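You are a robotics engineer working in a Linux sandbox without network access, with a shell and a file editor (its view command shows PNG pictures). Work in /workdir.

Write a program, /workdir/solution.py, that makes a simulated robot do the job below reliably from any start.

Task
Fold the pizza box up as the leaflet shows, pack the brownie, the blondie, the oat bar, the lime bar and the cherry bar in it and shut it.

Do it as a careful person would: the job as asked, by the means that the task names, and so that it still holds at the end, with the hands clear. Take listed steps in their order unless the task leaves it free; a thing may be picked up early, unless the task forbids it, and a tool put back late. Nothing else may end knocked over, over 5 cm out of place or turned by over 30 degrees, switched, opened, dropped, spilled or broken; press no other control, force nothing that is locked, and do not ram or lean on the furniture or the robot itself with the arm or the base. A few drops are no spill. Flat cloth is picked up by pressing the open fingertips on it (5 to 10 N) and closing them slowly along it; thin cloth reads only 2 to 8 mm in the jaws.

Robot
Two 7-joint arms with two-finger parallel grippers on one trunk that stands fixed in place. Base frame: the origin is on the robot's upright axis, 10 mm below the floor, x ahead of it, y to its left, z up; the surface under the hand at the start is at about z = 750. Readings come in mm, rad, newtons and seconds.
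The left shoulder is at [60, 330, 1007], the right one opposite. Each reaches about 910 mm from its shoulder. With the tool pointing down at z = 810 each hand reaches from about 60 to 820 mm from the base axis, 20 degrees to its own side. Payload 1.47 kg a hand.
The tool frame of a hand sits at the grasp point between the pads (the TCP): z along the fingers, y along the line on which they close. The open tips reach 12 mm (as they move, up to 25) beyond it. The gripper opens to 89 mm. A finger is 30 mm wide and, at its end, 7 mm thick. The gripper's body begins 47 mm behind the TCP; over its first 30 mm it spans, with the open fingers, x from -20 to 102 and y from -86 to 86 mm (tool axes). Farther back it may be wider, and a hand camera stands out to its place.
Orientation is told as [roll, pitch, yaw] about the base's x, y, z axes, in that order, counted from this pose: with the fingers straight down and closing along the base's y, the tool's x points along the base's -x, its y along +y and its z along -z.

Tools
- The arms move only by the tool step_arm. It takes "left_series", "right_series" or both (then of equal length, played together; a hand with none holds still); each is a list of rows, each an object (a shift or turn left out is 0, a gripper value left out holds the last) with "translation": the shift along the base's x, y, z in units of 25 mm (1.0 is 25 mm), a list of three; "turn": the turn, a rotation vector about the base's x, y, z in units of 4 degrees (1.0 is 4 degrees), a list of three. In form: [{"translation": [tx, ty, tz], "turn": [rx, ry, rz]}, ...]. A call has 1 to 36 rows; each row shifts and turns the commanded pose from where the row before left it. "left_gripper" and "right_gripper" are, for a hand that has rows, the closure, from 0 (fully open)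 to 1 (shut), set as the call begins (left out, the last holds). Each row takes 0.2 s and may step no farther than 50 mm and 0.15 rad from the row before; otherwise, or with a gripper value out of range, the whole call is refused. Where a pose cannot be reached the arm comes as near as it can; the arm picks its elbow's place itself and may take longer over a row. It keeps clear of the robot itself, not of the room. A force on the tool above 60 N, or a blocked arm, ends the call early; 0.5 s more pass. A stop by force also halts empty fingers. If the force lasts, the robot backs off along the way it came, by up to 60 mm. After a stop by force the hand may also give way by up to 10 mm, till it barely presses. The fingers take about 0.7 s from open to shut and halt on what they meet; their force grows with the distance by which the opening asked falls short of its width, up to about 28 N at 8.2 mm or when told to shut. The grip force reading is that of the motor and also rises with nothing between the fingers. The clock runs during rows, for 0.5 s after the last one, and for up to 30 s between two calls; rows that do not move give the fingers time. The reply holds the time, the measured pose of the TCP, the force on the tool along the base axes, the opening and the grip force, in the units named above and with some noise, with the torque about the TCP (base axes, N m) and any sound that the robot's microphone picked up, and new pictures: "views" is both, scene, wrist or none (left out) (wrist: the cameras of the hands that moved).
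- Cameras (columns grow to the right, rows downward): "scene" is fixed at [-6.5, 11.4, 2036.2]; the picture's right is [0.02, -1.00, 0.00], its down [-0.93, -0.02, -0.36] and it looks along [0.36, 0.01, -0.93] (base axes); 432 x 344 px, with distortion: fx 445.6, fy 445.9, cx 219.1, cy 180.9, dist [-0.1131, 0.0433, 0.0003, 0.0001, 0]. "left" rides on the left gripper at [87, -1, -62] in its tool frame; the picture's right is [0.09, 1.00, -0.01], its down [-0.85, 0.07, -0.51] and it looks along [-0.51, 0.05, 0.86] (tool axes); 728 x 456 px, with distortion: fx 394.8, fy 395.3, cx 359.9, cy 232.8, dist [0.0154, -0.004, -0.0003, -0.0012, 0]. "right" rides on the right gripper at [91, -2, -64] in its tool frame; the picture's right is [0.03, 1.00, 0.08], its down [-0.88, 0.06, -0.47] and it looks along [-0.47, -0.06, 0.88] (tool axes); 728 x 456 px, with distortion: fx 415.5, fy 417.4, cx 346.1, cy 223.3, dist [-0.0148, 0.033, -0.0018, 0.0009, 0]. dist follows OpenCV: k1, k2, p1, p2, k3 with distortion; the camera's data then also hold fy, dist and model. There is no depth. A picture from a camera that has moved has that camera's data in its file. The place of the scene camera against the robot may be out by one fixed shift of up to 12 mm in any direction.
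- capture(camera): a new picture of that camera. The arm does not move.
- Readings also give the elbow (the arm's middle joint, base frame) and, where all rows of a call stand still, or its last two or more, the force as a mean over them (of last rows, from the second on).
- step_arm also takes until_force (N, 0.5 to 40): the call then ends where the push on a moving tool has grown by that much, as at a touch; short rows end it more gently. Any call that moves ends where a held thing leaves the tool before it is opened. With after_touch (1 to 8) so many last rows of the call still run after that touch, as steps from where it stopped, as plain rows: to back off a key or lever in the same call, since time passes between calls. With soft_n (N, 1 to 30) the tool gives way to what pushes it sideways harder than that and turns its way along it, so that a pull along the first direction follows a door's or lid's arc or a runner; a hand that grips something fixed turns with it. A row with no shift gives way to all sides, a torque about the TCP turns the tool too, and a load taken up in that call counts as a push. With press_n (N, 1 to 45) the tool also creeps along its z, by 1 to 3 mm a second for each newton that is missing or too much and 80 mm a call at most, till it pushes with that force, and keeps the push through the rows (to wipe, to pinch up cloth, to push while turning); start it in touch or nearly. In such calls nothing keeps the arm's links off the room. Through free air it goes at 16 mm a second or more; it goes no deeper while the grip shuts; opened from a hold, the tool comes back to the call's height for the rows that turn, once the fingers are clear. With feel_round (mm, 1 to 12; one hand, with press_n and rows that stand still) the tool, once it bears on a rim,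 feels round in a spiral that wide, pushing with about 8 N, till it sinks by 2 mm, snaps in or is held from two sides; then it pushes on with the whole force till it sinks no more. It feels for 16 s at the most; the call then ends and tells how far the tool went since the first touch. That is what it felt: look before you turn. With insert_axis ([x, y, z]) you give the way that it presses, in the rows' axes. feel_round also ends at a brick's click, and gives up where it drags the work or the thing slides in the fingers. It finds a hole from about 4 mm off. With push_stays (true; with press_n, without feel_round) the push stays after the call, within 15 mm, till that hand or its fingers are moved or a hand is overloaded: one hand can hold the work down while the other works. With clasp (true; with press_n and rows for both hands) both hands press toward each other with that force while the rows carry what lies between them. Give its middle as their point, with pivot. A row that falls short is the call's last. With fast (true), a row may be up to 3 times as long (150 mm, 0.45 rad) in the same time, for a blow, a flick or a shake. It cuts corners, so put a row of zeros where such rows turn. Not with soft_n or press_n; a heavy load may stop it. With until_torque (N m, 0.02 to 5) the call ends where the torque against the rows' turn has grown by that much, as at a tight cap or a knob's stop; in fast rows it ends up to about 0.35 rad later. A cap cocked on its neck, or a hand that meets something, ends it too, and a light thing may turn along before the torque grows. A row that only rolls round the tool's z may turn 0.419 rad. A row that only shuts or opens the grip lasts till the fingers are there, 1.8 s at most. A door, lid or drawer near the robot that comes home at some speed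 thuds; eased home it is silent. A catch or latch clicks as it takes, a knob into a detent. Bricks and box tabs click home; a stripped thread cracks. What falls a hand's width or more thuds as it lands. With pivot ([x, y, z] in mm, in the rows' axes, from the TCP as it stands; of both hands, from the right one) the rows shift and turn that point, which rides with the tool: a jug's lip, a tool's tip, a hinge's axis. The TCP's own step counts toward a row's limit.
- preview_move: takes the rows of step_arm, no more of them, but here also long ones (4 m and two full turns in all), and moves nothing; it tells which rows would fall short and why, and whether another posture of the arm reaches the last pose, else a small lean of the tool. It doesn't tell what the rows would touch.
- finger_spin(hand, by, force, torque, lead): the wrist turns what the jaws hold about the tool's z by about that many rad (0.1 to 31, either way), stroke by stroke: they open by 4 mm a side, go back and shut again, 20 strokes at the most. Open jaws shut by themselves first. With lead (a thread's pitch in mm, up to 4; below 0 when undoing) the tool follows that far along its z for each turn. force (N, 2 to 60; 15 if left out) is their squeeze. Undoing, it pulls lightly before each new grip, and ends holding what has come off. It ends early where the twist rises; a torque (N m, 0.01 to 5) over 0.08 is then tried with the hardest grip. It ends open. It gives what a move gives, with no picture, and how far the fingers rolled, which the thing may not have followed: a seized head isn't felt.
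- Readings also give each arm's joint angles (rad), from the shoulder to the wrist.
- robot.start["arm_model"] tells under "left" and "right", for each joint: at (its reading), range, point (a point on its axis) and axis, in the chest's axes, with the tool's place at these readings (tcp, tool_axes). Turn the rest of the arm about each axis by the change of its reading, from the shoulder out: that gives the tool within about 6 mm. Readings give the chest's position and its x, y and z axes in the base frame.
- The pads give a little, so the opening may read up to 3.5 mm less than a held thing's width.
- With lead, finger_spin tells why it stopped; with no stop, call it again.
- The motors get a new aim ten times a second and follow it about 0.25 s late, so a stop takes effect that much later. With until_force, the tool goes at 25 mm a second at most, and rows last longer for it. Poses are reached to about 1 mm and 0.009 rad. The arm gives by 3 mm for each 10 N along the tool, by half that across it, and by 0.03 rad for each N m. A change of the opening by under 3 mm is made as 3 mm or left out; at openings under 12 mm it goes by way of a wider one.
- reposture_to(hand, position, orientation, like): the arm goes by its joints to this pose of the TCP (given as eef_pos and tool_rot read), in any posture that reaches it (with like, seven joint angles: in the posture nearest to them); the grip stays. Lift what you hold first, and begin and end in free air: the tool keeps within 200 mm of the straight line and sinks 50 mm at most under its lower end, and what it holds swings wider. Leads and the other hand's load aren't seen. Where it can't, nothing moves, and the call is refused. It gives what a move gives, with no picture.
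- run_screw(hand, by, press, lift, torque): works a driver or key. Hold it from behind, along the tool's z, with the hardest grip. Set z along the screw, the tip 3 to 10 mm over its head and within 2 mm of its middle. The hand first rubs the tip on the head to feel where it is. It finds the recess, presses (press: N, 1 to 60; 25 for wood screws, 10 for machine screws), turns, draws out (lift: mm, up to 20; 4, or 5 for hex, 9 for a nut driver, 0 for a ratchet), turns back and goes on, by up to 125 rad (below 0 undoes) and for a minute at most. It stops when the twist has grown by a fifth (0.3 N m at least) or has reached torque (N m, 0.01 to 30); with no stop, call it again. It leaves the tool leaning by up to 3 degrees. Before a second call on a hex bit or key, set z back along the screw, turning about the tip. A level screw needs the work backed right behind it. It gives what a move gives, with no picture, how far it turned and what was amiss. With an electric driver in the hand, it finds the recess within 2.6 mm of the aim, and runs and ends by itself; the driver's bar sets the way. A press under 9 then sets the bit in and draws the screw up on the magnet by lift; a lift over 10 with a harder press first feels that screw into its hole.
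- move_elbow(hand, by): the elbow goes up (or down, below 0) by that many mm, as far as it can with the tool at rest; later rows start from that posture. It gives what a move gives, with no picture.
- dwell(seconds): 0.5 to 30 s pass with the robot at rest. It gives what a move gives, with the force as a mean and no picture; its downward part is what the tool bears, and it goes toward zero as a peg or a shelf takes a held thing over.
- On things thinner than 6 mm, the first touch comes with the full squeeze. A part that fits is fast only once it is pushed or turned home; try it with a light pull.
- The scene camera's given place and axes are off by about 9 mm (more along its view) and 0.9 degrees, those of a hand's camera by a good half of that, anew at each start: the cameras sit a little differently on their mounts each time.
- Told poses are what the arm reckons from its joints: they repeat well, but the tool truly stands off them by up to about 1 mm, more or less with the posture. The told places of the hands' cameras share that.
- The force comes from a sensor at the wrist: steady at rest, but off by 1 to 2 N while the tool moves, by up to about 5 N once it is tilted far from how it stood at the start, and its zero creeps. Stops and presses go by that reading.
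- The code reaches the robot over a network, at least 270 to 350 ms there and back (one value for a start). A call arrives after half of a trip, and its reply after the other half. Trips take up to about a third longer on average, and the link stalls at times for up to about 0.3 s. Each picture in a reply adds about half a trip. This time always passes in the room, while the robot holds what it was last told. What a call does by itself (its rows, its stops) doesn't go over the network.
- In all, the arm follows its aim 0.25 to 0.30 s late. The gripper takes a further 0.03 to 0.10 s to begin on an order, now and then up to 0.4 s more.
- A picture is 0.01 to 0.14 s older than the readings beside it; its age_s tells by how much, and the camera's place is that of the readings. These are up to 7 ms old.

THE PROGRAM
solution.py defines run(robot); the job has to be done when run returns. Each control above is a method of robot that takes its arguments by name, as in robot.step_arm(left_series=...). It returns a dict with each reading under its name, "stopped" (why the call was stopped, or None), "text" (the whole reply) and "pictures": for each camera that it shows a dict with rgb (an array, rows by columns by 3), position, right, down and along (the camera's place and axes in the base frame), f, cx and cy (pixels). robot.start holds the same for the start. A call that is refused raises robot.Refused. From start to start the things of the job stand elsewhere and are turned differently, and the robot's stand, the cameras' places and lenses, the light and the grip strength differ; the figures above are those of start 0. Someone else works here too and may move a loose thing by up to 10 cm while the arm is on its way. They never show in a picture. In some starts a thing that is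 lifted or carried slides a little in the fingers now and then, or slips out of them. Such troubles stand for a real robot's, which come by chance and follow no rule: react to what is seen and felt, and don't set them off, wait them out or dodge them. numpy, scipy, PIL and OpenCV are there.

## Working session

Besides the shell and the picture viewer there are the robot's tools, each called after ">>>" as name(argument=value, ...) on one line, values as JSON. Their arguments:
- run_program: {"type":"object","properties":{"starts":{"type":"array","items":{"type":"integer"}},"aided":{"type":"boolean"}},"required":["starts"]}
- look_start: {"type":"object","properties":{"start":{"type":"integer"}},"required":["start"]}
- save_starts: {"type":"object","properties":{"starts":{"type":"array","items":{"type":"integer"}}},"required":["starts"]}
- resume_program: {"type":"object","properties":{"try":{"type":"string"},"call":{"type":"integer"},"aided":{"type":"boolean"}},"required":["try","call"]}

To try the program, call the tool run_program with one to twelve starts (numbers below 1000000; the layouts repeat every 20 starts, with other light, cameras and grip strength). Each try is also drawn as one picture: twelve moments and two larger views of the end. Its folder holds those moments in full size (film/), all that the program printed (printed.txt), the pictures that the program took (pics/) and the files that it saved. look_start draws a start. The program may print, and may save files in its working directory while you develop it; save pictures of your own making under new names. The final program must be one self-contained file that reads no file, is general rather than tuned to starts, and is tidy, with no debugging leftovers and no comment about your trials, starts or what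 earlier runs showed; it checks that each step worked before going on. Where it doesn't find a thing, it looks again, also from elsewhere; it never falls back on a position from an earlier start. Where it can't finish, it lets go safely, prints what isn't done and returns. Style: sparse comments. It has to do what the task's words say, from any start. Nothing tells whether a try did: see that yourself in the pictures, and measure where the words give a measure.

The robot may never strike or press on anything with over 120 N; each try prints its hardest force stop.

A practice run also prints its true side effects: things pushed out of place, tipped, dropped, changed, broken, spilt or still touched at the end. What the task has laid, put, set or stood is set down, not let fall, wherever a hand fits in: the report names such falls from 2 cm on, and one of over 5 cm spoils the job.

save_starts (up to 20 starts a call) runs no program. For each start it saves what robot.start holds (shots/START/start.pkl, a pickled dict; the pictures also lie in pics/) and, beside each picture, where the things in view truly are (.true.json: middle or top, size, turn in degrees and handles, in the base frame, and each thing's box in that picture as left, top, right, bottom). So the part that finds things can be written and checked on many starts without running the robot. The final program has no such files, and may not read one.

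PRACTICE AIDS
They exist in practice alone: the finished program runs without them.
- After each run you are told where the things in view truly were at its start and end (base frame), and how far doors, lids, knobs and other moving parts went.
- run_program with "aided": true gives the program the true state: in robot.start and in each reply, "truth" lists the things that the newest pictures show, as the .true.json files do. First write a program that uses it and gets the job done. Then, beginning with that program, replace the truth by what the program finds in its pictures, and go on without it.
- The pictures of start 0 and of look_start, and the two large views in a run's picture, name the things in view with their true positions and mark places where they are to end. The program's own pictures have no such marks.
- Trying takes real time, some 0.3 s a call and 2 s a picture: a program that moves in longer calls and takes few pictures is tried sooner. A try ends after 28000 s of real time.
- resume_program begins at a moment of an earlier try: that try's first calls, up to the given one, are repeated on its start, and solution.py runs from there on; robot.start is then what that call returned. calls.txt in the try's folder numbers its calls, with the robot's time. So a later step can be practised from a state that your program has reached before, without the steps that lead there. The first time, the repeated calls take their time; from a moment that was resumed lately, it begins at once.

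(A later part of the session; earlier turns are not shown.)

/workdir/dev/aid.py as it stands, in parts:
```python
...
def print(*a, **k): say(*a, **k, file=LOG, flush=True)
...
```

>>> run_program(starts=[108,109,110,111,112,113,114,115,116,117])

```text
start 108: the program ran to its end; ended at 1180 s after 563 calls; force stops 0; side effects: none; picture: runs/127_start108/film.png
truly, at the start (base frame, mm): pizza box middle [389.0, 18.0, 747.0], turned 9.0 degrees; brownie middle [636.0, 197.0, 770.0], turned -163.0 degrees; pizza box inside top [389.0, 20.0, 748.0], turned 9.0 degrees; blondie middle [626.0, 115.0, 769.0], turned -54.0 degrees; oat bar middle [604.0, 22.0, 769.0], turned -64.0 degrees; lime bar middle [595.0, -48.0, 769.0], turned 94.0 degrees; cherry bar middle [575.0, -156.0, 769.0], turned 154.0 degrees; pizza box inner wall middle [416.0, -150.0, 747.0], turned to 0.0 degrees (shut 90.0, open 0.0); pizza box wall top middle [411.0, -123.0, 747.0], turned to -0.0 degrees (shut 90.0, open 0.0); pizza box front wall middle [407.0, -96.0, 747.0], turned to -0.0 degrees (shut 90.0, open 0.0); pizza box right front ear middle [517.0, -80.0, 747.0], turned to -0.0 degrees (shut 90.0, open 0.0); pizza box left front ear middle [298.0, -115.0, 747.0], turned to -0.0 degrees (shut 90.0, open 0.0); pizza box lid middle [354.0, 242.0, 747.0], turned to 0.0 degrees (shut 90.0, open 0.0); pizza box right lid wing middle [453.0, 261.0, 747.0], turned to 0.0 degrees (shut 90.0, open 0.0); pizza box back wall middle [371.0, 133.0, 747.0], turned to -0.0 degrees (shut 90.0, open 0.0); pizza box right back ear middle [480.0, 149.0, 747.0], turned to 0.0 degrees (shut 90.0, open 0.0)
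truly, at the end (base frame, mm): pizza box inside top [373.0, -33.0, 748.0], turned -3.0 degrees; pizza box wall top middle [368.0, -123.0, 795.0], turned to 93.9 degrees (shut 90.0, open 0.0); pizza box front wall middle [367.0, -126.0, 771.0], turned to 89.4 degrees (shut 90.0, open 0.0); pizza box inner wall middle [368.0, -119.0, 771.0], turned to 85.3 degrees (shut 90.0, open 0.0); pizza box lid flap middle [368.0, -114.0, 769.0], turned to 85.0 degrees (shut 90.0, open 0.0); pizza box lid middle [373.0, -27.0, 792.0], turned to 94.6 degrees (shut 90.0, open 0.0); pizza box right lid wing middle [452.0, -34.0, 773.0], turned to 99.9 degrees (shut 90.0, open 0.0); pizza box left lid wing middle [294.0, -25.0, 773.0], turned to 100.0 degrees (shut 90.0, open 0.0); pizza box right side middle [459.0, -39.0, 771.0], turned to 91.2 degrees (shut 90.0, open 0.0); pizza box left side middle [287.0, -29.0, 771.0], turned to 91.5 degrees (shut 90.0, open 0.0); pizza box back wall middle [378.0, 58.0, 771.0], turned to 87.6 degrees (shut 90.0, open 0.0); pulp strainer middle [314.0, -465.0, 759.0], turned -102.0 degrees; marble slab middle [609.0, 21.0, 752.0], turned -99.0 degrees; spouted juice bowl middle [543.0, -495.0, 774.0], turned -41.0 degrees
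truly, parts that move: pizza box inner wall turns from 90 (shut) to 0 (open) degrees: 0 at the start, 0 to 106.5 on the way, 85.3 at the end; pizza box wall top turns from 90 (shut) to 0 (open) degrees: -0 at the start, -0 to 95 on the way, 93.9 at the end; pizza box front wall turns from 90 (shut) to 0 (open) degrees: -0 at the start, -0 to 91.3 on the way, 89.4 at the end; pizza box right front ear turns from 90 (shut) to 0 (open) degrees: -0 at the start, -78.9 to 169 on the way, 89.6 at the end; pizza box left front ear turns from 90 (shut) to 0 (open) degrees: -0 at the start, -78.9 to 172 on the way, 89.6 at the end; pizza box lid turns from 90 (shut) to 0 (open) degrees: 0 at the start, -0.3 to 94.6 on the way, 94.6 at the end; pizza box right lid wing turns from 90 (shut) to 0 (open) degrees: 0 at the start, 0 to 172 on the way, 99.9 at the end; pizza box back wall turns from 90 (shut) to 0 (open) degrees: -0 at the start, -0.2 to 90.7 on the way, 87.6 at the end
The box is folded, packed and shut.

start 109: the program ran to its end; ended at 1267 s after 593 calls; force stops 0; side effects: none; picture: runs/127_start109/film.png
truly, at the start (base frame, mm): pizza box middle [427.0, -192.0, 750.0], turned 19.0 degrees; brownie middle [599.0, -97.0, 771.0], turned -114.0 degrees; pizza box inside top [427.0, -190.0, 751.0], turned 19.0 degrees; blondie middle [608.0, -28.0, 770.0], turned -77.0 degrees; oat bar middle [601.0, 47.0, 770.0], turned -170.0 degrees; lime bar middle [626.0, 108.0, 771.0], turned -82.0 degrees; cherry bar middle [627.0, 184.0, 771.0], turned -89.0 degrees; pizza box left side middle [322.0, -228.0, 750.0], turned to 0.0 degrees (shut 90.0, open 0.0); pizza box front wall middle [464.0, -302.0, 750.0], turned to -0.0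 degrees (shut 90.0, open 0.0); pizza box back wall middle [390.0, -82.0, 750.0], turned to -0.0 degrees (shut 90.0, open 0.0); pizza box right side middle [532.0, -156.0, 750.0], turned to 0.0 degrees (shut 90.0, open 0.0); pizza box lid flap middle [320.0, 122.0, 750.0], turned to 0.0 degrees (shut 90.0, open 0.0); pizza box right lid wing middle [449.0, 58.0, 750.0], turned to 0.0 degrees (shut 90.0, open 0.0); pizza box lid middle [354.0, 22.0, 750.0], turned to 0.0 degrees (shut 90.0, open 0.0); pizza box wall top middle [473.0, -328.0, 750.0], turned to -0.0 degrees (shut 90.0, open 0.0); pizza box left front ear middle [360.0, -339.0, 750.0], turned to -0.0 degrees (shut 90.0, open 0.0)
truly, at the end (base frame, mm): pizza box inside top [370.0, -85.0, 751.0], turned -3.0 degrees; pizza box wall top middle [365.0, -175.0, 797.0], turned to 93.8 degrees (shut 90.0, open 0.0); pizza box front wall middle [365.0, -178.0, 774.0], turned to 89.4 degrees (shut 90.0, open 0.0); pizza box inner wall middle [366.0, -171.0, 774.0], turned to 85.3 degrees (shut 90.0, open 0.0); pizza box lid flap middle [366.0, -167.0, 771.0], turned to 85.2 degrees (shut 90.0, open 0.0); pizza box lid middle [370.0, -80.0, 794.0], turned to 94.5 degrees (shut 90.0, open 0.0); pizza box right lid wing middle [448.0, -86.0, 776.0], turned to 100.2 degrees (shut 90.0, open 0.0); pizza box left lid wing middle [291.0, -78.0, 776.0], turned to 100.1 degrees (shut 90.0, open 0.0); pizza box right side middle [455.0, -90.0, 774.0], turned to 91.5 degrees (shut 90.0, open 0.0); pizza box left side middle [284.0, -83.0, 774.0], turned to 91.5 degrees (shut 90.0, open 0.0); pizza box back wall middle [374.0, 6.0, 774.0], turned to 87.6 degrees (shut 90.0, open 0.0); pulp strainer middle [405.0,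 -525.0, 760.0], turned -125.0 degrees; marble slab middle [611.0, 56.0, 754.0], turned 84.0 degrees
truly, parts that move: pizza box left side turns from 90 (shut) to 0 (open) degrees: 0 at the start, 0 to 161.4 on the way, 91.5 at the end; pizza box front wall turns from 90 (shut) to 0 (open) degrees: -0 at the start, -0 to 91.3 on the way, 89.4 at the end; pizza box back wall turns from 90 (shut) to 0 (open) degrees: -0 at the start, -0.2 to 90.8 on the way, 87.6 at the end; pizza box right side turns from 90 (shut) to 0 (open) degrees: 0 at the start, 0 to 161.7 on the way, 91.5 at the end; pizza box lid flap turns from 90 (shut) to 0 (open) degrees: 0 at the start, -0.3 to 104 on the way, 85.2 at the end; pizza box right lid wing turns from 90 (shut) to 0 (open) degrees: 0 at the start, 0 to 172 on the way, 100.2 at the end; pizza box lid turns from 90 (shut) to 0 (open) degrees: 0 at the start, -1.1 to 94.5 on the way, 94.5 at the end; pizza box wall top turns from 90 (shut) to 0 (open) degrees: -0 at the start, -0 to 96.3 on the way, 93.8 at the end
pack bar 5: stopped in row 1 (right hand): the held thing left the tool; the commanded pose is now the measured one
The box is folded, packed and shut.

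start 110: the program ran to its end; ended at 1258 s after 597 calls; force stops 0; side effects: none; picture: runs/127_start110/film.png
truly, at the start (base frame, mm): pizza box middle [452.0, 169.0, 745.0], turned -22.0 degrees; brownie middle [708.0, -21.0, 766.0], turned 16.0 degrees; pizza box inside top [452.0, 171.0, 747.0], turned -22.0 degrees; blondie middle [700.0, -113.0, 767.0], turned 23.0 degrees; oat bar middle [707.0, 160.0, 767.0], turned 1.0 degrees; lime bar middle [691.0, -182.0, 767.0], turned -70.0 degrees; cherry bar middle [689.0, 66.0, 767.0], turned -95.0 degrees; pizza box left side middle [349.0, 210.0, 745.0], turned to 0.0 degrees (shut 90.0, open 0.0); pizza box left back ear middle [392.0, 317.0, 745.0], turned to 0.0 degrees (shut 90.0, open 0.0); pizza box back wall middle [495.0, 277.0, 745.0], turned to -0.0 degrees (shut 90.0, open 0.0); pizza box front wall middle [409.0, 62.0, 745.0], turned to -0.0 degrees (shut 90.0, open 0.0); pizza box left front ear middle [306.0, 101.0, 745.0], turned to -0.0 degrees (shut 90.0, open 0.0); pizza box right side middle [555.0, 128.0, 745.0], turned to 0.0 degrees (shut 90.0, open 0.0); pizza box inner wall middle [389.0, 11.0, 745.0], turned to 0.0 degrees (shut 90.0, open 0.0); pizza box wall top middle [399.0, 36.0, 745.0], turned to -0.0 degrees (shut 90.0, open 0.0); pizza box right back ear middle [597.0, 235.0, 745.0], turned to 0.0 degrees (shut 90.0, open 0.0)
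truly, at the end (base frame, mm): pizza box middle [448.0, 25.0, 745.0], turned 8.0 degrees; pizza box inside top [448.0, 26.0, 747.0], turned 8.0 degrees; pizza box wall top middle [461.0, -63.0, 793.0], turned to 93.8 degrees (shut 90.0, open 0.0); pizza box front wall middle [461.0, -66.0, 769.0], turned to 89.4 degrees (shut 90.0, open 0.0); pizza box inner wall middle [460.0, -59.0, 769.0], turned to 85.3 degrees (shut 90.0, open 0.0); pizza box lid flap middle [459.0, -55.0, 767.0], turned to 85.1 degrees (shut 90.0, open 0.0); pizza box lid middle [447.0, 32.0, 790.0], turned to 94.6 degrees (shut 90.0, open 0.0); pizza box right lid wing middle [525.0, 40.0, 771.0], turned to 100.2 degrees (shut 90.0, open 0.0); pizza box right side middle [533.0, 37.0, 769.0], turned to 91.5 degrees (shut 90.0, open 0.0); pizza box left lid wing middle [369.0, 18.0, 771.0], turned to 99.9 degrees (shut 90.0, open 0.0); pizza box left side middle [363.0, 12.0, 769.0], turned to 90.7 degrees (shut 90.0, open 0.0); pizza box back wall middle [435.0, 116.0, 769.0], turned to 87.6 degrees (shut 90.0, open 0.0); marble slab middle [698.0, -13.0, 750.0], turned 91.0 degrees; pulp strainer middle [502.0, -400.0, 757.0], turned -63.0 degrees
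truly, parts that move: pizza box left side turns from 90 (shut) to 0 (open) degrees: 0 at the start, 0 to 160.6 on the way, 90.7 at the end; pizza box left back ear turns from 90 (shut) to 0 (open) degrees: 0 at the start, -77.6 to 171.4 on the way, 89.5 at the end; pizza box back wall turns from 90 (shut) to 0 (open) degrees: -0 at the start, -0.2 to 90.7 on the way, 87.6 at the end; pizza box front wall turns from 90 (shut) to 0 (open) degrees: -0 at the start, -0 to 91.3 on the way, 89.4 at the end; pizza box left front ear turns from 90 (shut) to 0 (open) degrees: -0 at the start, -77.6 to 172 on the way, 89.6 at the end; pizza box right side turns from 90 (shut) to 0 (open) degrees: 0 at the start, 0 to 161.6 on the way, 91.5 at the end; pizza box inner wall turns from 90 (shut) to 0 (open) degrees: 0 at the start, 0 to 108.9 on the way, 85.3 at the end; pizza box wall top turns from 90 (shut) to 0 (open) degrees: -0 at the start, -0 to 97.9 on the way, 93.8 at the end
The box is folded, packed and shut.

start 111: the program ran to its end; ended at 1221 s after 567 calls; force stops 0; side effects: none; picture: runs/127_start111/film.png
truly, at the start (base frame, mm): pizza box middle [351.0, -15.0, 740.0], turned -5.0 degrees; brownie middle [575.0, 11.0, 763.0], turned -156.0 degrees; pizza box inside top [351.0, -13.0, 742.0], turned -5.0 degrees; blondie middle [595.0, 83.0, 763.0], turned -14.0 degrees; oat bar middle [615.0, 151.0, 762.0], turned 73.0 degrees; lime bar middle [541.0, -174.0, 762.0], turned -5.0 degrees; cherry bar middle [573.0, -89.0, 762.0], turned -163.0 degrees; pizza box right back ear middle [471.0, 91.0, 740.0], turned to 0.0 degrees (shut 90.0, open 0.0); pizza box right lid wing middle [471.0, 206.0, 740.0], turned to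 0.0 degrees (shut 90.0, open 0.0); pizza box back wall middle [361.0, 101.0, 740.0], turned to -0.0 degrees (shut 90.0, open 0.0); pizza box lid middle [370.0, 211.0, 740.0], turned to 0.0 degrees (shut 90.0, open 0.0); pizza box right front ear middle [451.0, -141.0, 740.0], turned to -0.0 degrees (shut 90.0, open 0.0); pizza box wall top middle [339.0, -157.0, 740.0], turned to -0.0 degrees (shut 90.0, open 0.0); pizza box inner wall middle [337.0, -184.0, 740.0], turned to 0.0 degrees (shut 90.0, open 0.0); pizza box front wall middle [341.0, -130.0, 740.0], turned to -0.0 degrees (shut 90.0, open 0.0); pizza box right side middle [461.0, -24.0, 740.0], turned to 0.0 degrees (shut 90.0, open 0.0)
truly, at the end (base frame, mm): pizza box inside top [354.0, -37.0, 742.0], turned -5.0 degrees; pizza box wall top middle [346.0, -127.0, 788.0], turned to 93.6 degrees (shut 90.0, open 0.0); pizza box front wall middle [346.0, -130.0, 764.0], turned to 89.4 degrees (shut 90.0, open 0.0); pizza box inner wall middle [347.0, -123.0, 764.0], turned to 85.6 degrees (shut 90.0, open 0.0); pizza box lid flap middle [347.0, -118.0, 762.0], turned to 85.1 degrees (shut 90.0, open 0.0); pizza box lid middle [355.0, -32.0, 785.0], turned to 94.6 degrees (shut 90.0, open 0.0); pizza box right lid wing middle [433.0, -41.0, 766.0], turned to 100.2 degrees (shut 90.0, open 0.0); pizza box left lid wing middle [276.0, -27.0, 766.0], turned to 100.2 degrees (shut 90.0, open 0.0); pizza box right side middle [440.0, -46.0, 764.0], turned to 91.2 degrees (shut 90.0, open 0.0); pizza box left side middle [268.0, -31.0, 764.0], turned to 91.5 degrees (shut 90.0, open 0.0); pizza box back wall middle [362.0, 54.0, 764.0], turned to 87.6 degrees (shut 90.0, open 0.0); marble slab middle [581.0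, -2.0, 745.0], turned -99.0 degrees; pulp strainer middle [290.0, -549.0, 752.0], turned -139.0 degrees
truly, parts that move: pizza box right back ear turns from 90 (shut) to 0 (open) degrees: 0 at the start, -78.9 to 168.7 on the way, 92.4 at the end; pizza box right lid wing turns from 90 (shut) to 0 (open) degrees: 0 at the start, 0 to 172 on the way, 100.2 at the end; pizza box back wall turns from 90 (shut) to 0 (open) degrees: -0 at the start, -0.2 to 90.8 on the way, 87.6 at the end; pizza box lid turns from 90 (shut) to 0 (open) degrees: 0 at the start, 0 to 94.6 on the way, 94.6 at the end; pizza box right front ear turns from 90 (shut) to 0 (open) degrees: -0 at the start, -78.9 to 170.5 on the way, 89.6 at the end; pizza box wall top turns from 90 (shut) to 0 (open) degrees: -0 at the start, -0 to 96.3 on the way, 93.6 at the end; pizza box inner wall turns from 90 (shut) to 0 (open) degrees: 0 at the start, 0 to 108.6 on the way, 85.6 at the end; pizza box front wall turns from 90 (shut) to 0 (open) degrees: -0 at the start, -0 to 91.3 on the way, 89.4 at the end
The box is folded, packed and shut.

start 112: the program ran to its end; ended at 1385 s after 647 calls; force stops 0; side effects: none; picture: runs/127_start112/film.png
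truly, at the start (base frame, mm): pizza box middle [392.0, -59.0, 735.0], turned 177.0 degrees; brownie middle [580.0, 125.0, 757.0], turned 120.0 degrees; pizza box inside top [391.0, -60.0, 737.0], turned 177.0 degrees; blondie middle [631.0, -26.0, 757.0], turned -138.0 degrees; oat bar middle [608.0, 39.0, 756.0], turned -92.0 degrees; lime bar middle [553.0, 210.0, 757.0], turned 129.0 degrees; cherry bar middle [652.0, -105.0, 757.0], turned -38.0 degrees; pizza box inner wall middle [401.0, 111.0, 735.0], turned to 0.0 degrees (shut 90.0, open 0.0); pizza box wall top middle [399.0, 84.0, 735.0], turned to -0.0 degrees (shut 90.0, open 0.0); pizza box left front ear middle [508.0, 53.0, 735.0], turned to -0.0 degrees (shut 90.0, open 0.0); pizza box front wall middle [398.0, 57.0, 735.0], turned to -0.0 degrees (shut 90.0, open 0.0); pizza box back wall middle [385.0, -174.0, 735.0], turned to -0.0 degrees (shut 90.0, open 0.0); pizza box left back ear middle [495.0, -180.0, 735.0], turned to 0.0 degrees (shut 90.0, open 0.0); marble slab middle [613.0, 40.0, 740.0], turned -74.0 degrees; pizza box left side middle [502.0, -65.0, 735.0], turned to 0.0 degrees (shut 90.0, open 0.0); pizza box lid middle [379.0, -285.0, 735.0], turned to 0.0 degrees (shut 90.0, open 0.0)
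truly, at the end (base frame, mm): pizza box inside top [381.0, 32.0, 737.0], turned -176.0 degrees; pizza box wall top middle [375.0, 122.0, 783.0], turned to 93.8 degrees (shut 90.0, open 0.0); pizza box front wall middle [375.0, 125.0, 759.0], turned to 89.4 degrees (shut 90.0, open 0.0); pizza box inner wall middle [375.0, 118.0, 759.0], turned to 85.3 degrees (shut 90.0, open 0.0); pizza box lid flap middle [375.0, 114.0, 757.0], turned to 85.2 degrees (shut 90.0, open 0.0); pizza box lid middle [382.0, 27.0, 780.0], turned to 94.5 degrees (shut 90.0, open 0.0); pizza box left lid wing middle [460.0, 35.0, 761.0], turned to 100.4 degrees (shut 90.0, open 0.0); pizza box left side middle [467.0, 40.0, 759.0], turned to 91.5 degrees (shut 90.0, open 0.0); pizza box right lid wing middle [303.0, 23.0, 761.0], turned to 100.3 degrees (shut 90.0, open 0.0); pizza box right side middle [296.0, 27.0, 759.0], turned to 91.0 degrees (shut 90.0, open 0.0); pizza box back wall middle [388.0, -59.0, 759.0], turned to 87.7 degrees (shut 90.0, open 0.0); marble slab middle [613.0, 40.0, 740.0], turned -74.0 degrees
truly, parts that move: pizza box inner wall turns from 90 (shut) to 0 (open) degrees: 0 at the start, 0 to 108.2 on the way, 85.3 at the end; pizza box wall top turns from 90 (shut) to 0 (open) degrees: -0 at the start, -0.1 to 97.4 on the way, 93.8 at the end; pizza box left front ear turns from 90 (shut) to 0 (open) degrees: -0 at the start, -78.9 to 172 on the way, 89.6 at the end; pizza box front wall turns from 90 (shut) to 0 (open) degrees: -0 at the start, -0 to 91.3 on the way, 89.4 at the end; pizza box back wall turns from 90 (shut) to 0 (open) degrees: -0 at the start, -0.2 to 91 on the way, 87.7 at the end; pizza box left back ear turns from 90 (shut) to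 0 (open) degrees: 0 at the start, -78.9 to 172 on the way, 92.6 at the end; pizza box left side turns from 90 (shut) to 0 (open) degrees: 0 at the start, 0 to 161.5 on the way, 91.5 at the end; pizza box lid turns from 90 (shut) to 0 (open) degrees: 0 at the start, -0.2 to 94.5 on the way, 94.5 at the end
pack bar 1: the bar lies off its place
The box is folded, packed and shut.

start 113: the program ran to its end; ended at 1284 s after 587 calls; force stops 0; side effects: none; picture: runs/127_start113/film.png
truly, at the start (base frame, mm): pizza box middle [380.0, -63.0, 732.0], turned -5.0 degrees; brownie middle [650.0, 147.0, 754.0], turned -28.0 degrees; pizza box inside top [380.0, -61.0, 733.0], turned -5.0 degrees; blondie middle [621.0, -104.0, 753.0], turned -115.0 degrees; oat bar middle [628.0, -31.0, 754.0], turned -113.0 degrees; lime bar middle [638.0, 56.0, 753.0], turned -81.0 degrees; cherry bar middle [610.0, -183.0, 753.0], turned -163.0 degrees; pizza box front wall middle [370.0, -179.0, 732.0], turned to -0.0 degrees (shut 90.0, open 0.0); pizza box right front ear middle [480.0, -190.0, 732.0], turned to -0.0 degrees (shut 90.0, open 0.0); pizza box wall top middle [368.0, -206.0, 732.0], turned to -0.0 degrees (shut 90.0, open 0.0); pizza box inner wall middle [365.0, -233.0, 732.0], turned to 0.0 degrees (shut 90.0, open 0.0); pizza box right side middle [490.0, -73.0, 732.0], turned to 0.0 degrees (shut 90.0, open 0.0); pizza box left front ear middle [260.0, -171.0, 732.0], turned to -0.0 degrees (shut 90.0, open 0.0); pizza box lid middle [400.0, 162.0, 732.0], turned to 0.0 degrees (shut 90.0, open 0.0); pizza box lid flap middle [409.0, 268.0, 732.0], turned to 0.0 degrees (shut 90.0, open 0.0); pizza box left side middle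 [270.0, -54.0, 732.0], turned to -0.0 degrees (shut 90.0, open 0.0)
truly, at the end (base frame, mm): pizza box inside top [404.0, -47.0, 733.0], turned 0.0 degrees; pizza box wall top middle [404.0, -137.0, 780.0], turned to 93.4 degrees (shut 90.0, open 0.0); pizza box front wall middle [404.0, -141.0, 756.0], turned to 89.4 degrees (shut 90.0, open 0.0); pizza box inner wall middle [404.0, -133.0, 756.0], turned to 85.8 degrees (shut 90.0, open 0.0); pizza box lid flap middle [404.0, -129.0, 754.0], turned to 85.0 degrees (shut 90.0, open 0.0); pizza box lid middle [404.0, -42.0, 777.0], turned to 94.6 degrees (shut 90.0, open 0.0); pizza box left lid wing middle [325.0, -44.0, 758.0], turned to 100.2 degrees (shut 90.0, open 0.0); pizza box right lid wing middle [482.0, -44.0, 758.0], turned to 100.2 degrees (shut 90.0, open 0.0); pizza box left side middle [318.0, -49.0, 756.0], turned to 91.4 degrees (shut 90.0, open 0.0); pizza box right side middle [490.0, -48.0, 756.0], turned to 91.5 degrees (shut 90.0, open 0.0); pizza box back wall middle [403.0, 44.0, 756.0], turned to 87.6 degrees (shut 90.0, open 0.0); pulp strainer middle [409.0, -485.0, 743.0], turned -59.0 degrees; marble slab middle [632.0, -19.0, 736.0], turned -98.0 degrees
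truly, parts that move: pizza box front wall turns from 90 (shut) to 0 (open) degrees: -0 at the start, -0 to 91.3 on the way, 89.4 at the end; pizza box right front ear turns from 90 (shut) to 0 (open) degrees: -0 at the start, -78.9 to 172 on the way, 89.6 at the end; pizza box wall top turns from 90 (shut) to 0 (open) degrees: -0 at the start, -0 to 95 on the way, 93.4 at the end; pizza box inner wall turns from 90 (shut) to 0 (open) degrees: 0 at the start, 0 to 109.1 on the way, 85.8 at the end; pizza box right side turns from 90 (shut) to 0 (open) degrees: 0 at the start, 0 to 161.6 on the way, 91.5 at the end; pizza box left front ear turns from 90 (shut) to 0 (open) degrees: -0 at the start, -78.9 to 171.7 on the way, 89.6 at the end; pizza box lid turns from 90 (shut) to 0 (open) degrees: 0 at the start, -0.9 to 94.6 on the way, 94.6 at the end; pizza box lid flap turns from 90 (shut) to 0 (open) degrees: 0 at the start, 0 to 100.3 on the way, 85 at the end
The box is folded, packed and shut.

start 114: the program ran to its end; ended at 1225 s after 569 calls; force stops 0; side effects: none; picture: runs/127_start114/film.png
truly, at the start (base frame, mm): pizza box middle [407.0, -77.0, 748.0], turned -2.0 degrees; brownie middle [594.0, 142.0, 771.0], turned -101.0 degrees; pizza box inside top [407.0, -75.0, 750.0], turned -2.0 degrees; blondie middle [578.0, 237.0, 770.0], turned -127.0 degrees; oat bar middle [615.0, 74.0, 771.0], turned 76.0 degrees; lime bar middle [614.0, 0.0, 770.0], turned 39.0 degrees; cherry bar middle [637.0, -84.0, 770.0], turned 149.0 degrees; pizza box front wall middle [403.0, -193.0, 748.0], turned to -0.0 degrees (shut 90.0, open 0.0); pizza box wall top middle [403.0, -220.0, 748.0], turned to -0.0 degrees (shut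 90.0, open 0.0); pizza box inner wall middle [402.0, -247.0, 748.0], turned to 0.0 degrees (shut 90.0, open 0.0); pizza box right front ear middle [514.0, -198.0, 748.0], turned to -0.0 degrees (shut 90.0, open 0.0); pizza box left front ear middle [293.0, -191.0, 748.0], turned to -0.0 degrees (shut 90.0, open 0.0); pizza box lid middle [413.0, 149.0, 748.0], turned to 0.0 degrees (shut 90.0, open 0.0); pizza box lid flap middle [416.0, 255.0, 748.0], turned to 0.0 degrees (shut 90.0, open 0.0); pizza box right side middle [517.0, -80.0, 748.0], turned to 0.0 degrees (shut 90.0, open 0.0); pizza box right lid wing middle [514.0, 149.0, 748.0], turned to 0.0 degrees (shut 90.0, open 0.0)
truly, at the end (base frame, mm): pizza box inside top [398.0, -16.0, 750.0], turned 3.0 degrees; pizza box wall top middle [402.0, -106.0, 796.0], turned to 92.8 degrees (shut 90.0, open 0.0); pizza box front wall middle [402.0, -109.0, 773.0], turned to 89.4 degrees (shut 90.0, open 0.0); pizza box inner wall middle [402.0, -102.0, 772.0], turned to 86.4 degrees (shut 90.0, open 0.0); pizza box lid flap middle [402.0, -98.0, 770.0], turned to 85.2 degrees (shut 90.0, open 0.0); pizza box lid middle [398.0, -10.0, 793.0], turned to 94.5 degrees (shut 90.0, open 0.0); pizza box right lid wing middle [476.0, -9.0, 775.0], turned to 100.4 degrees (shut 90.0, open 0.0); pizza box left lid wing middle [319.0, -17.0, 775.0], turned to 100.3 degrees (shut 90.0, open 0.0); pizza box right side middle [484.0, -13.0, 773.0], turned to 91.3 degrees (shut 90.0, open 0.0); pizza box left side middle [312.0, -22.0, 773.0], turned to 91.5 degrees (shut 90.0, open 0.0); pizza box back wall middle [394.0, 75.0, 773.0], turned to 87.7 degrees (shut 90.0, open 0.0); pulp strainer middle [413.0, -446.0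, 761.0], turned -89.0 degrees; marble slab middle [610.0, 64.0, 753.0], turned -82.0 degrees; box leaflet middle [782.0, -10.0, 880.0], turned -85.0 degrees
truly, parts that move: pizza box front wall turns from 90 (shut) to 0 (open) degrees: -0 at the start, -0 to 91.4 on the way, 89.4 at the end; pizza box wall top turns from 90 (shut) to 0 (open) degrees: -0 at the start, -0 to 94.8 on the way, 92.8 at the end; pizza box inner wall turns from 90 (shut) to 0 (open) degrees: 0 at the start, 0 to 109 on the way, 86.4 at the end; pizza box right front ear turns from 90 (shut) to 0 (open) degrees: -0 at the start, -78.9 to 171.5 on the way, 89.6 at the end; pizza box left front ear turns from 90 (shut) to 0 (open) degrees: -0 at the start, -78.9 to 170.9 on the way, 89.6 at the end; pizza box lid turns from 90 (shut) to 0 (open) degrees: 0 at the start, 0 to 94.5 on the way, 94.5 at the end; pizza box lid flap turns from 90 (shut) to 0 (open) degrees: 0 at the start, 0 to 100.7 on the way, 85.2 at the end; pizza box right side turns from 90 (shut) to 0 (open) degrees: 0 at the start, 0 to 161.7 on the way, 91.3 at the end
The box is folded, packed and shut.

start 115: the program ran to its end; ended at 1175 s after 564 calls; force stops 0; side effects: none; picture: runs/127_start115/film.png
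truly, at the start (base frame, mm): pizza box middle [476.0, -203.0, 741.0], turned 11.0 degrees; brownie middle [639.0, 401.0, 761.0], turned 38.0 degrees; pizza box inside top [476.0, -201.0, 742.0], turned 11.0 degrees; blondie middle [635.0, 323.0, 761.0], turned -64.0 degrees; oat bar middle [627.0, 108.0, 762.0], turned -30.0 degrees; lime bar middle [629.0, 181.0, 761.0], turned -4.0 degrees; cherry bar middle [630.0, 255.0, 761.0], turned -63.0 degrees; pizza box back wall middle [454.0, -89.0, 741.0], turned to -0.0 degrees (shut 90.0, open 0.0); pizza box lid middle [434.0, 19.0, 741.0], turned to 0.0 degrees (shut 90.0, open 0.0); pizza box right back ear middle [563.0, -69.0, 741.0], turned to 0.0 degrees (shut 90.0, open 0.0); pizza box left back ear middle [346.0, -110.0, 741.0], turned to 0.0 degrees (shut 90.0, open 0.0); pizza box right lid wing middle [532.0, 41.0, 741.0], turned to 0.0 degrees (shut 90.0, open 0.0); pizza box left lid wing middle [334.0, 4.0, 741.0], turned to 0.0 degrees (shut 90.0, open 0.0); pizza box right side middle [585.0, -182.0, 741.0], turned to 0.0 degrees (shut 90.0, open 0.0); pizza box left side middle [367.0, -224.0, 741.0], turned to 0.0 degrees (shut 90.0, open 0.0); pizza box lid flap middle [414.0, 123.0, 741.0], turned to 0.0 degrees (shut 90.0, open 0.0)
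truly, at the end (base frame, mm): pizza box inside top [418.0, -38.0, 742.0], turned 3.0 degrees; pizza box wall top middle [423.0, -128.0, 788.0], turned to 94.1 degrees (shut 90.0, open 0.0); pizza box front wall middle [423.0, -131.0, 765.0], turned to 89.4 degrees (shut 90.0, open 0.0); pizza box inner wall middle [423.0, -124.0, 764.0], turned to 85.1 degrees (shut 90.0, open 0.0); pizza box lid flap middle [423.0, -120.0, 762.0], turned to 85.0 degrees (shut 90.0, open 0.0); pizza box lid middle [417.0, -33.0, 785.0], turned to 94.6 degrees (shut 90.0, open 0.0); pizza box left lid wing middle [339.0, -40.0, 767.0], turned to 100.1 degrees (shut 90.0, open 0.0); pizza box right lid wing middle [496.0, -30.0, 767.0], turned to 99.9 degrees (shut 90.0, open 0.0); pizza box left side middle [332.0, -45.0, 765.0], turned to 90.8 degrees (shut 90.0, open 0.0); pizza box right side middle [504.0, -35.0, 765.0], turned to 91.3 degrees (shut 90.0, open 0.0); pizza box back wall middle [412.0, 53.0, 765.0], turned to 87.6 degrees (shut 90.0, open 0.0); marble slab middle [627.0, 247.0, 745.0], turned -93.0 degrees; pulp strainer middle [422.0, -518.0, 751.0], turned -104.0 degrees
truly, parts that move: pizza box back wall turns from 90 (shut) to 0 (open) degrees: -0 at the start, -0.2 to 90.8 on the way, 87.6 at the end; pizza box lid turns from 90 (shut) to 0 (open) degrees: 0 at the start, -0.1 to 94.6 on the way, 94.6 at the end; pizza box right back ear turns from 90 (shut) to 0 (open) degrees: 0 at the start, -78.9 to 172 on the way, 92.4 at the end; pizza box left back ear turns from 90 (shut) to 0 (open) degrees: 0 at the start, -78.9 to 171.4 on the way, 92.1 at the end; pizza box right lid wing turns from 90 (shut) to 0 (open) degrees: 0 at the start, 0 to 172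 on the way, 99.9 at the end; pizza box left lid wing turns from 90 (shut) to 0 (open) degrees: 0 at the start, 0 to 172 on the way, 100.1 at the end; pizza box right side turns from 90 (shut) to 0 (open) degrees: 0 at the start, 0 to 161.6 on the way, 91.3 at the end; pizza box left side turns from 90 (shut) to 0 (open) degrees: 0 at the start, 0 to 161.3 on the way, 90.8 at the end
The box is folded, packed and shut.

start 116: the program ran to its end; ended at 1212 s after 592 calls; force stops 0; side effects: none; picture: runs/127_start116/film.png
truly, at the start (base frame, mm): pizza box middle [428.0, 35.0, 744.0], turned 19.0 degrees; brownie middle [663.0, 83.0, 765.0], turned -87.0 degrees; pizza box inside top [427.0, 37.0, 745.0], turned 19.0 degrees; blondie middle [614.0, -161.0, 765.0], turned -144.0 degrees; oat bar middle [648.0, -3.0, 764.0], turned 9.0 degrees; lime bar middle [636.0, -77.0, 765.0], turned 114.0 degrees; cherry bar middle [682.0, 167.0, 765.0], turned -36.0 degrees; pizza box right lid wing middle [447.0, 285.0, 744.0], turned to 0.0 degrees (shut 90.0, open 0.0); pizza box right back ear middle [494.0, 180.0, 744.0], turned to 0.0 degrees (shut 90.0, open 0.0); pizza box lid middle [353.0, 249.0, 744.0], turned to 0.0 degrees (shut 90.0, open 0.0); pizza box inner wall middle [484.0, -125.0, 744.0], turned to 0.0 degrees (shut 90.0, open 0.0); pizza box wall top middle [475.0, -100.0, 744.0], turned to -0.0 degrees (shut 90.0, open 0.0); pizza box back wall middle [389.0, 145.0, 744.0], turned to -0.0 degrees (shut 90.0, open 0.0); pizza box front wall middle [466.0, -74.0, 744.0], turned to -0.0 degrees (shut 90.0, open 0.0); pizza box left front ear middle [362.0, -112.0, 744.0], turned to -0.0 degrees (shut 90.0, open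 0.0); pizza box lid flap middle [318.0, 349.0, 744.0], turned to 0.0 degrees (shut 90.0, open 0.0)
truly, at the end (base frame, mm): pizza box middle [406.0, -21.0, 744.0], turned -8.0 degrees; pizza box inside top [406.0, -20.0, 745.0], turned -8.0 degrees; pizza box wall top middle [394.0, -109.0, 792.0], turned to 94.4 degrees (shut 90.0, open 0.0); pizza box front wall middle [394.0, -112.0, 768.0], turned to 89.4 degrees (shut 90.0, open 0.0); pizza box inner wall middle [395.0, -105.0, 768.0], turned to 84.7 degrees (shut 90.0, open 0.0); pizza box lid flap middle [395.0, -101.0, 766.0], turned to 85.1 degrees (shut 90.0, open 0.0); pizza box lid middle [407.0, -14.0, 788.0], turned to 94.6 degrees (shut 90.0, open 0.0); pizza box left lid wing middle [329.0, -6.0, 770.0], turned to 100.2 degrees (shut 90.0, open 0.0); pizza box right lid wing middle [485.0, -27.0, 770.0], turned to 100.0 degrees (shut 90.0, open 0.0); pizza box left side middle [321.0, -10.0, 768.0], turned to 90.8 degrees (shut 90.0, open 0.0); pizza box right side middle [491.0, -33.0, 768.0], turned to 91.5 degrees (shut 90.0, open 0.0); pizza box back wall middle [419.0, 70.0, 768.0], turned to 87.6 degrees (shut 90.0, open 0.0); pulp strainer middle [456.0, -442.0, 756.0], turned -121.0 degrees; marble slab middle [644.0, -11.0, 748.0], turned -101.0 degrees
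truly, parts that move: pizza box right lid wing turns from 90 (shut) to 0 (open) degrees: 0 at the start, 0 to 172 on the way, 100 at the end; pizza box right back ear turns from 90 (shut) to 0 (open) degrees: 0 at the start, -78.9 to 172 on the way, 90.4 at the end; pizza box lid turns from 90 (shut) to 0 (open) degrees: 0 at the start, -0.5 to 94.6 on the way, 94.6 at the end; pizza box inner wall turns from 90 (shut) to 0 (open) degrees: 0 at the start, 0 to 108 on the way, 84.7 at the end; pizza box wall top turns from 90 (shut) to 0 (open) degrees: -0 at the start, -0 to 97.6 on the way, 94.4 at the end; pizza box back wall turns from 90 (shut) to 0 (open) degrees: -0 at the start, -0.2 to 90.7 on the way, 87.6 at the end; pizza box front wall turns from 90 (shut) to 0 (open) degrees: -0 at the start, -0 to 91.1 on the way, 89.4 at the end; pizza box left front ear turns from 90 (shut) to 0 (open) degrees: -0 at the start, -78.6 to 171.9 on the way, 89.6 at the end
The box is folded, packed and shut.

start 117: the program ran to its end; ended at 1286 s after 612 calls; force stops 0; side effects: none; picture: runs/127_start117/film.png
truly, at the start (base frame, mm): pizza box middle [600.0, -281.0, 736.0], turned 10.0 degrees; brownie middle [778.0, -100.0, 758.0], turned -178.0 degrees; pizza box inside top [600.0, -279.0, 737.0], turned 10.0 degrees; blondie middle [714.0, 157.0, 756.0], turned -58.0 degrees; oat bar middle [723.0, 75.0, 757.0], turned 106.0 degrees; lime bar middle [685.0, 239.0, 756.0], turned -97.0 degrees; cherry bar middle [732.0, 1.0, 756.0], turned -165.0 degrees; pizza box left side middle [491.0, -300.0, 736.0], turned to 0.0 degrees (shut 90.0, open 0.0); pizza box back wall middle [580.0, -167.0, 736.0], turned to -0.0 degrees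 (shut 90.0, open 0.0); pizza box left back ear middle [471.0, -187.0, 736.0], turned to 0.0 degrees (shut 90.0, open 0.0); pizza box right side middle [709.0, -262.0, 736.0], turned to 0.0 degrees (shut 90.0, open 0.0); pizza box front wall middle [620.0, -395.0, 736.0], turned to -0.0 degrees (shut 90.0, open 0.0); pizza box right back ear middle [689.0, -148.0, 736.0], turned to 0.0 degrees (shut 90.0, open 0.0); pizza box left front ear middle [512.0, -416.0, 736.0], turned to -0.0 degrees (shut 90.0, open 0.0); pizza box wall top middle [625.0, -422.0, 736.0], turned to -0.0 degrees (shut 90.0, open 0.0); pizza box lid flap middle [542.0, 46.0, 736.0], turned to 0.0 degrees (shut 90.0, open 0.0)
truly, at the end (base frame, mm): pizza box inside top [480.0, -62.0, 737.0], turned 1.0 degrees; pizza box wall top middle [480.0, -152.0, 784.0], turned to 93.7 degrees (shut 90.0, open 0.0); pizza box front wall middle [480.0, -155.0, 760.0], turned to 89.4 degrees (shut 90.0, open 0.0); pizza box inner wall middle [480.0, -148.0, 760.0], turned to 85.4 degrees (shut 90.0, open 0.0); pizza box lid flap middle [480.0, -144.0, 758.0], turned to 85.1 degrees (shut 90.0, open 0.0); pizza box lid middle [480.0, -57.0, 781.0], turned to 94.6 degrees (shut 90.0, open 0.0); pizza box right lid wing middle [558.0, -58.0, 762.0], turned to 100.2 degrees (shut 90.0, open 0.0); pizza box left lid wing middle [401.0, -60.0, 762.0], turned to 99.8 degrees (shut 90.0, open 0.0); pizza box left side middle [394.0, -64.0, 760.0], turned to 91.5 degrees (shut 90.0, open 0.0); pizza box right side middle [566.0, -63.0, 760.0], turned to 91.2 degrees (shut 90.0, open 0.0); pizza box back wall middle [479.0, 29.0, 760.0], turned to 87.6 degrees (shut 90.0, open 0.0); marble slab middle [730.0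, 69.0, 740.0], turned -74.0 degrees
truly, parts that move: pizza box left side turns from 90 (shut) to 0 (open) degrees: 0 at the start, -1.1 to 161 on the way, 91.5 at the end; pizza box back wall turns from 90 (shut) to 0 (open) degrees: -0 at the start, -0.2 to 90.7 on the way, 87.6 at the end; pizza box left back ear turns from 90 (shut) to 0 (open) degrees: 0 at the start, -78.8 to 172 on the way, 90.3 at the end; pizza box right side turns from 90 (shut) to 0 (open) degrees: 0 at the start, 0 to 161.6 on the way, 91.2 at the end; pizza box front wall turns from 90 (shut) to 0 (open) degrees: -0 at the start, -0 to 91.3 on the way, 89.4 at the end; pizza box right back ear turns from 90 (shut) to 0 (open) degrees: 0 at the start, -78.9 to 170.4 on the way, 89.9 at the end; pizza box left front ear turns from 90 (shut) to 0 (open) degrees: -0 at the start, -78.9 to 172 on the way, 89.6 at the end; pizza box wall top turns from 90 (shut) to 0 (open) degrees: -0 at the start, -0 to 95 on the way, 93.7 at the end
pack bar 1: stopped in row 6 (left hand): the held thing left the tool; the commanded pose is now the measured one
The box is folded, packed and shut.
```

```bash
cd /workdir && cat > dev/inside.py <<'E'
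import sys,glob,cv2,json,numpy as np
ims=[]
for d in sorted(glob.glob(f'/workdir/runs/{sys.argv[1]}_start*')):
    P=sorted(glob.glob(d+'/pics/*.png'),key=lambda p:int(p.split('/')[-1].split('_')[0]))
    n=[int(p.split('/')[-1].split('_')[0]) for p in P]
    last=[P[i] for i in range(1,len(P)) if 'scene' in P[i-1] and n[i]==n[i-1]+1][-1]
    im=cv2.imread(last)[:400,130:600]; im=cv2.resize(im,None,fx=.62,fy=.62,interpolation=cv2.INTER_AREA)
    cv2.putText(im,d.split('start')[-1],(5,22),0,.7,(0,0,255),2); ims.append(im)
while len(ims)%4: ims.append(ims[0]*0)
cv2.imwrite('/workdir/v/inside.png',np.vstack([np.hstack(ims[i:i+4]) for i in range(0,len(ims),4)]))
E
python3 dev/inside.py 127
```

```text
(no output)
```

View /workdir/v/inside.png

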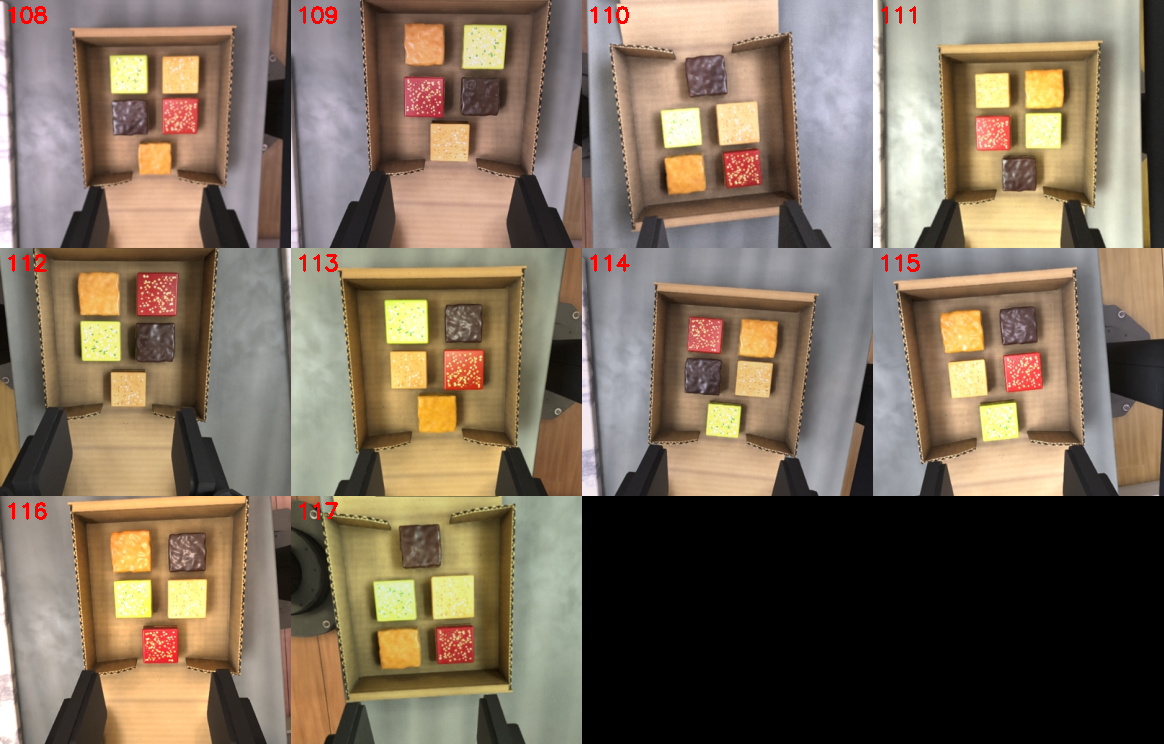

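View /workdir/runs/127_start117/film.png

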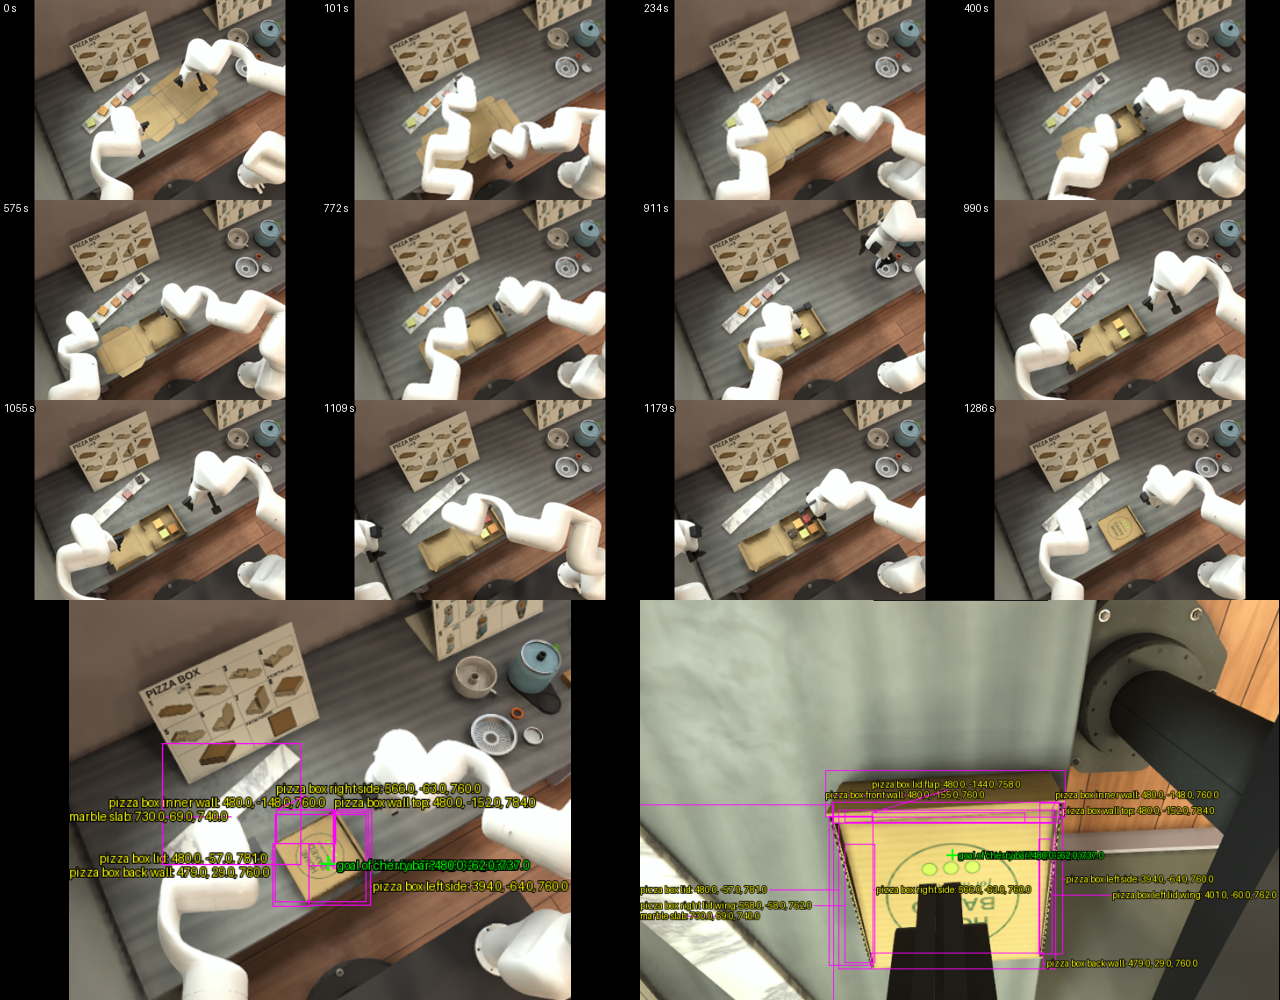

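```bash
cd /workdir && cmp solution.py dev/final_127.py && echo same && wc -l solution.py && python3 -c "import ast;ast.parse(open('solution.py').read());print('ok')" && grep -n "open(\|np.load\|pickle\|imwrite\|\.save(\|truth" solution.py | head; grep -c "#" solution.py
```

```text
same
1649 solution.py
ok
1409:    def lid_is_open(self):
1414:        if self.lid_is_open():
1423:        if self.lid_is_open() or not touched or height > WALL + 6:
3
```

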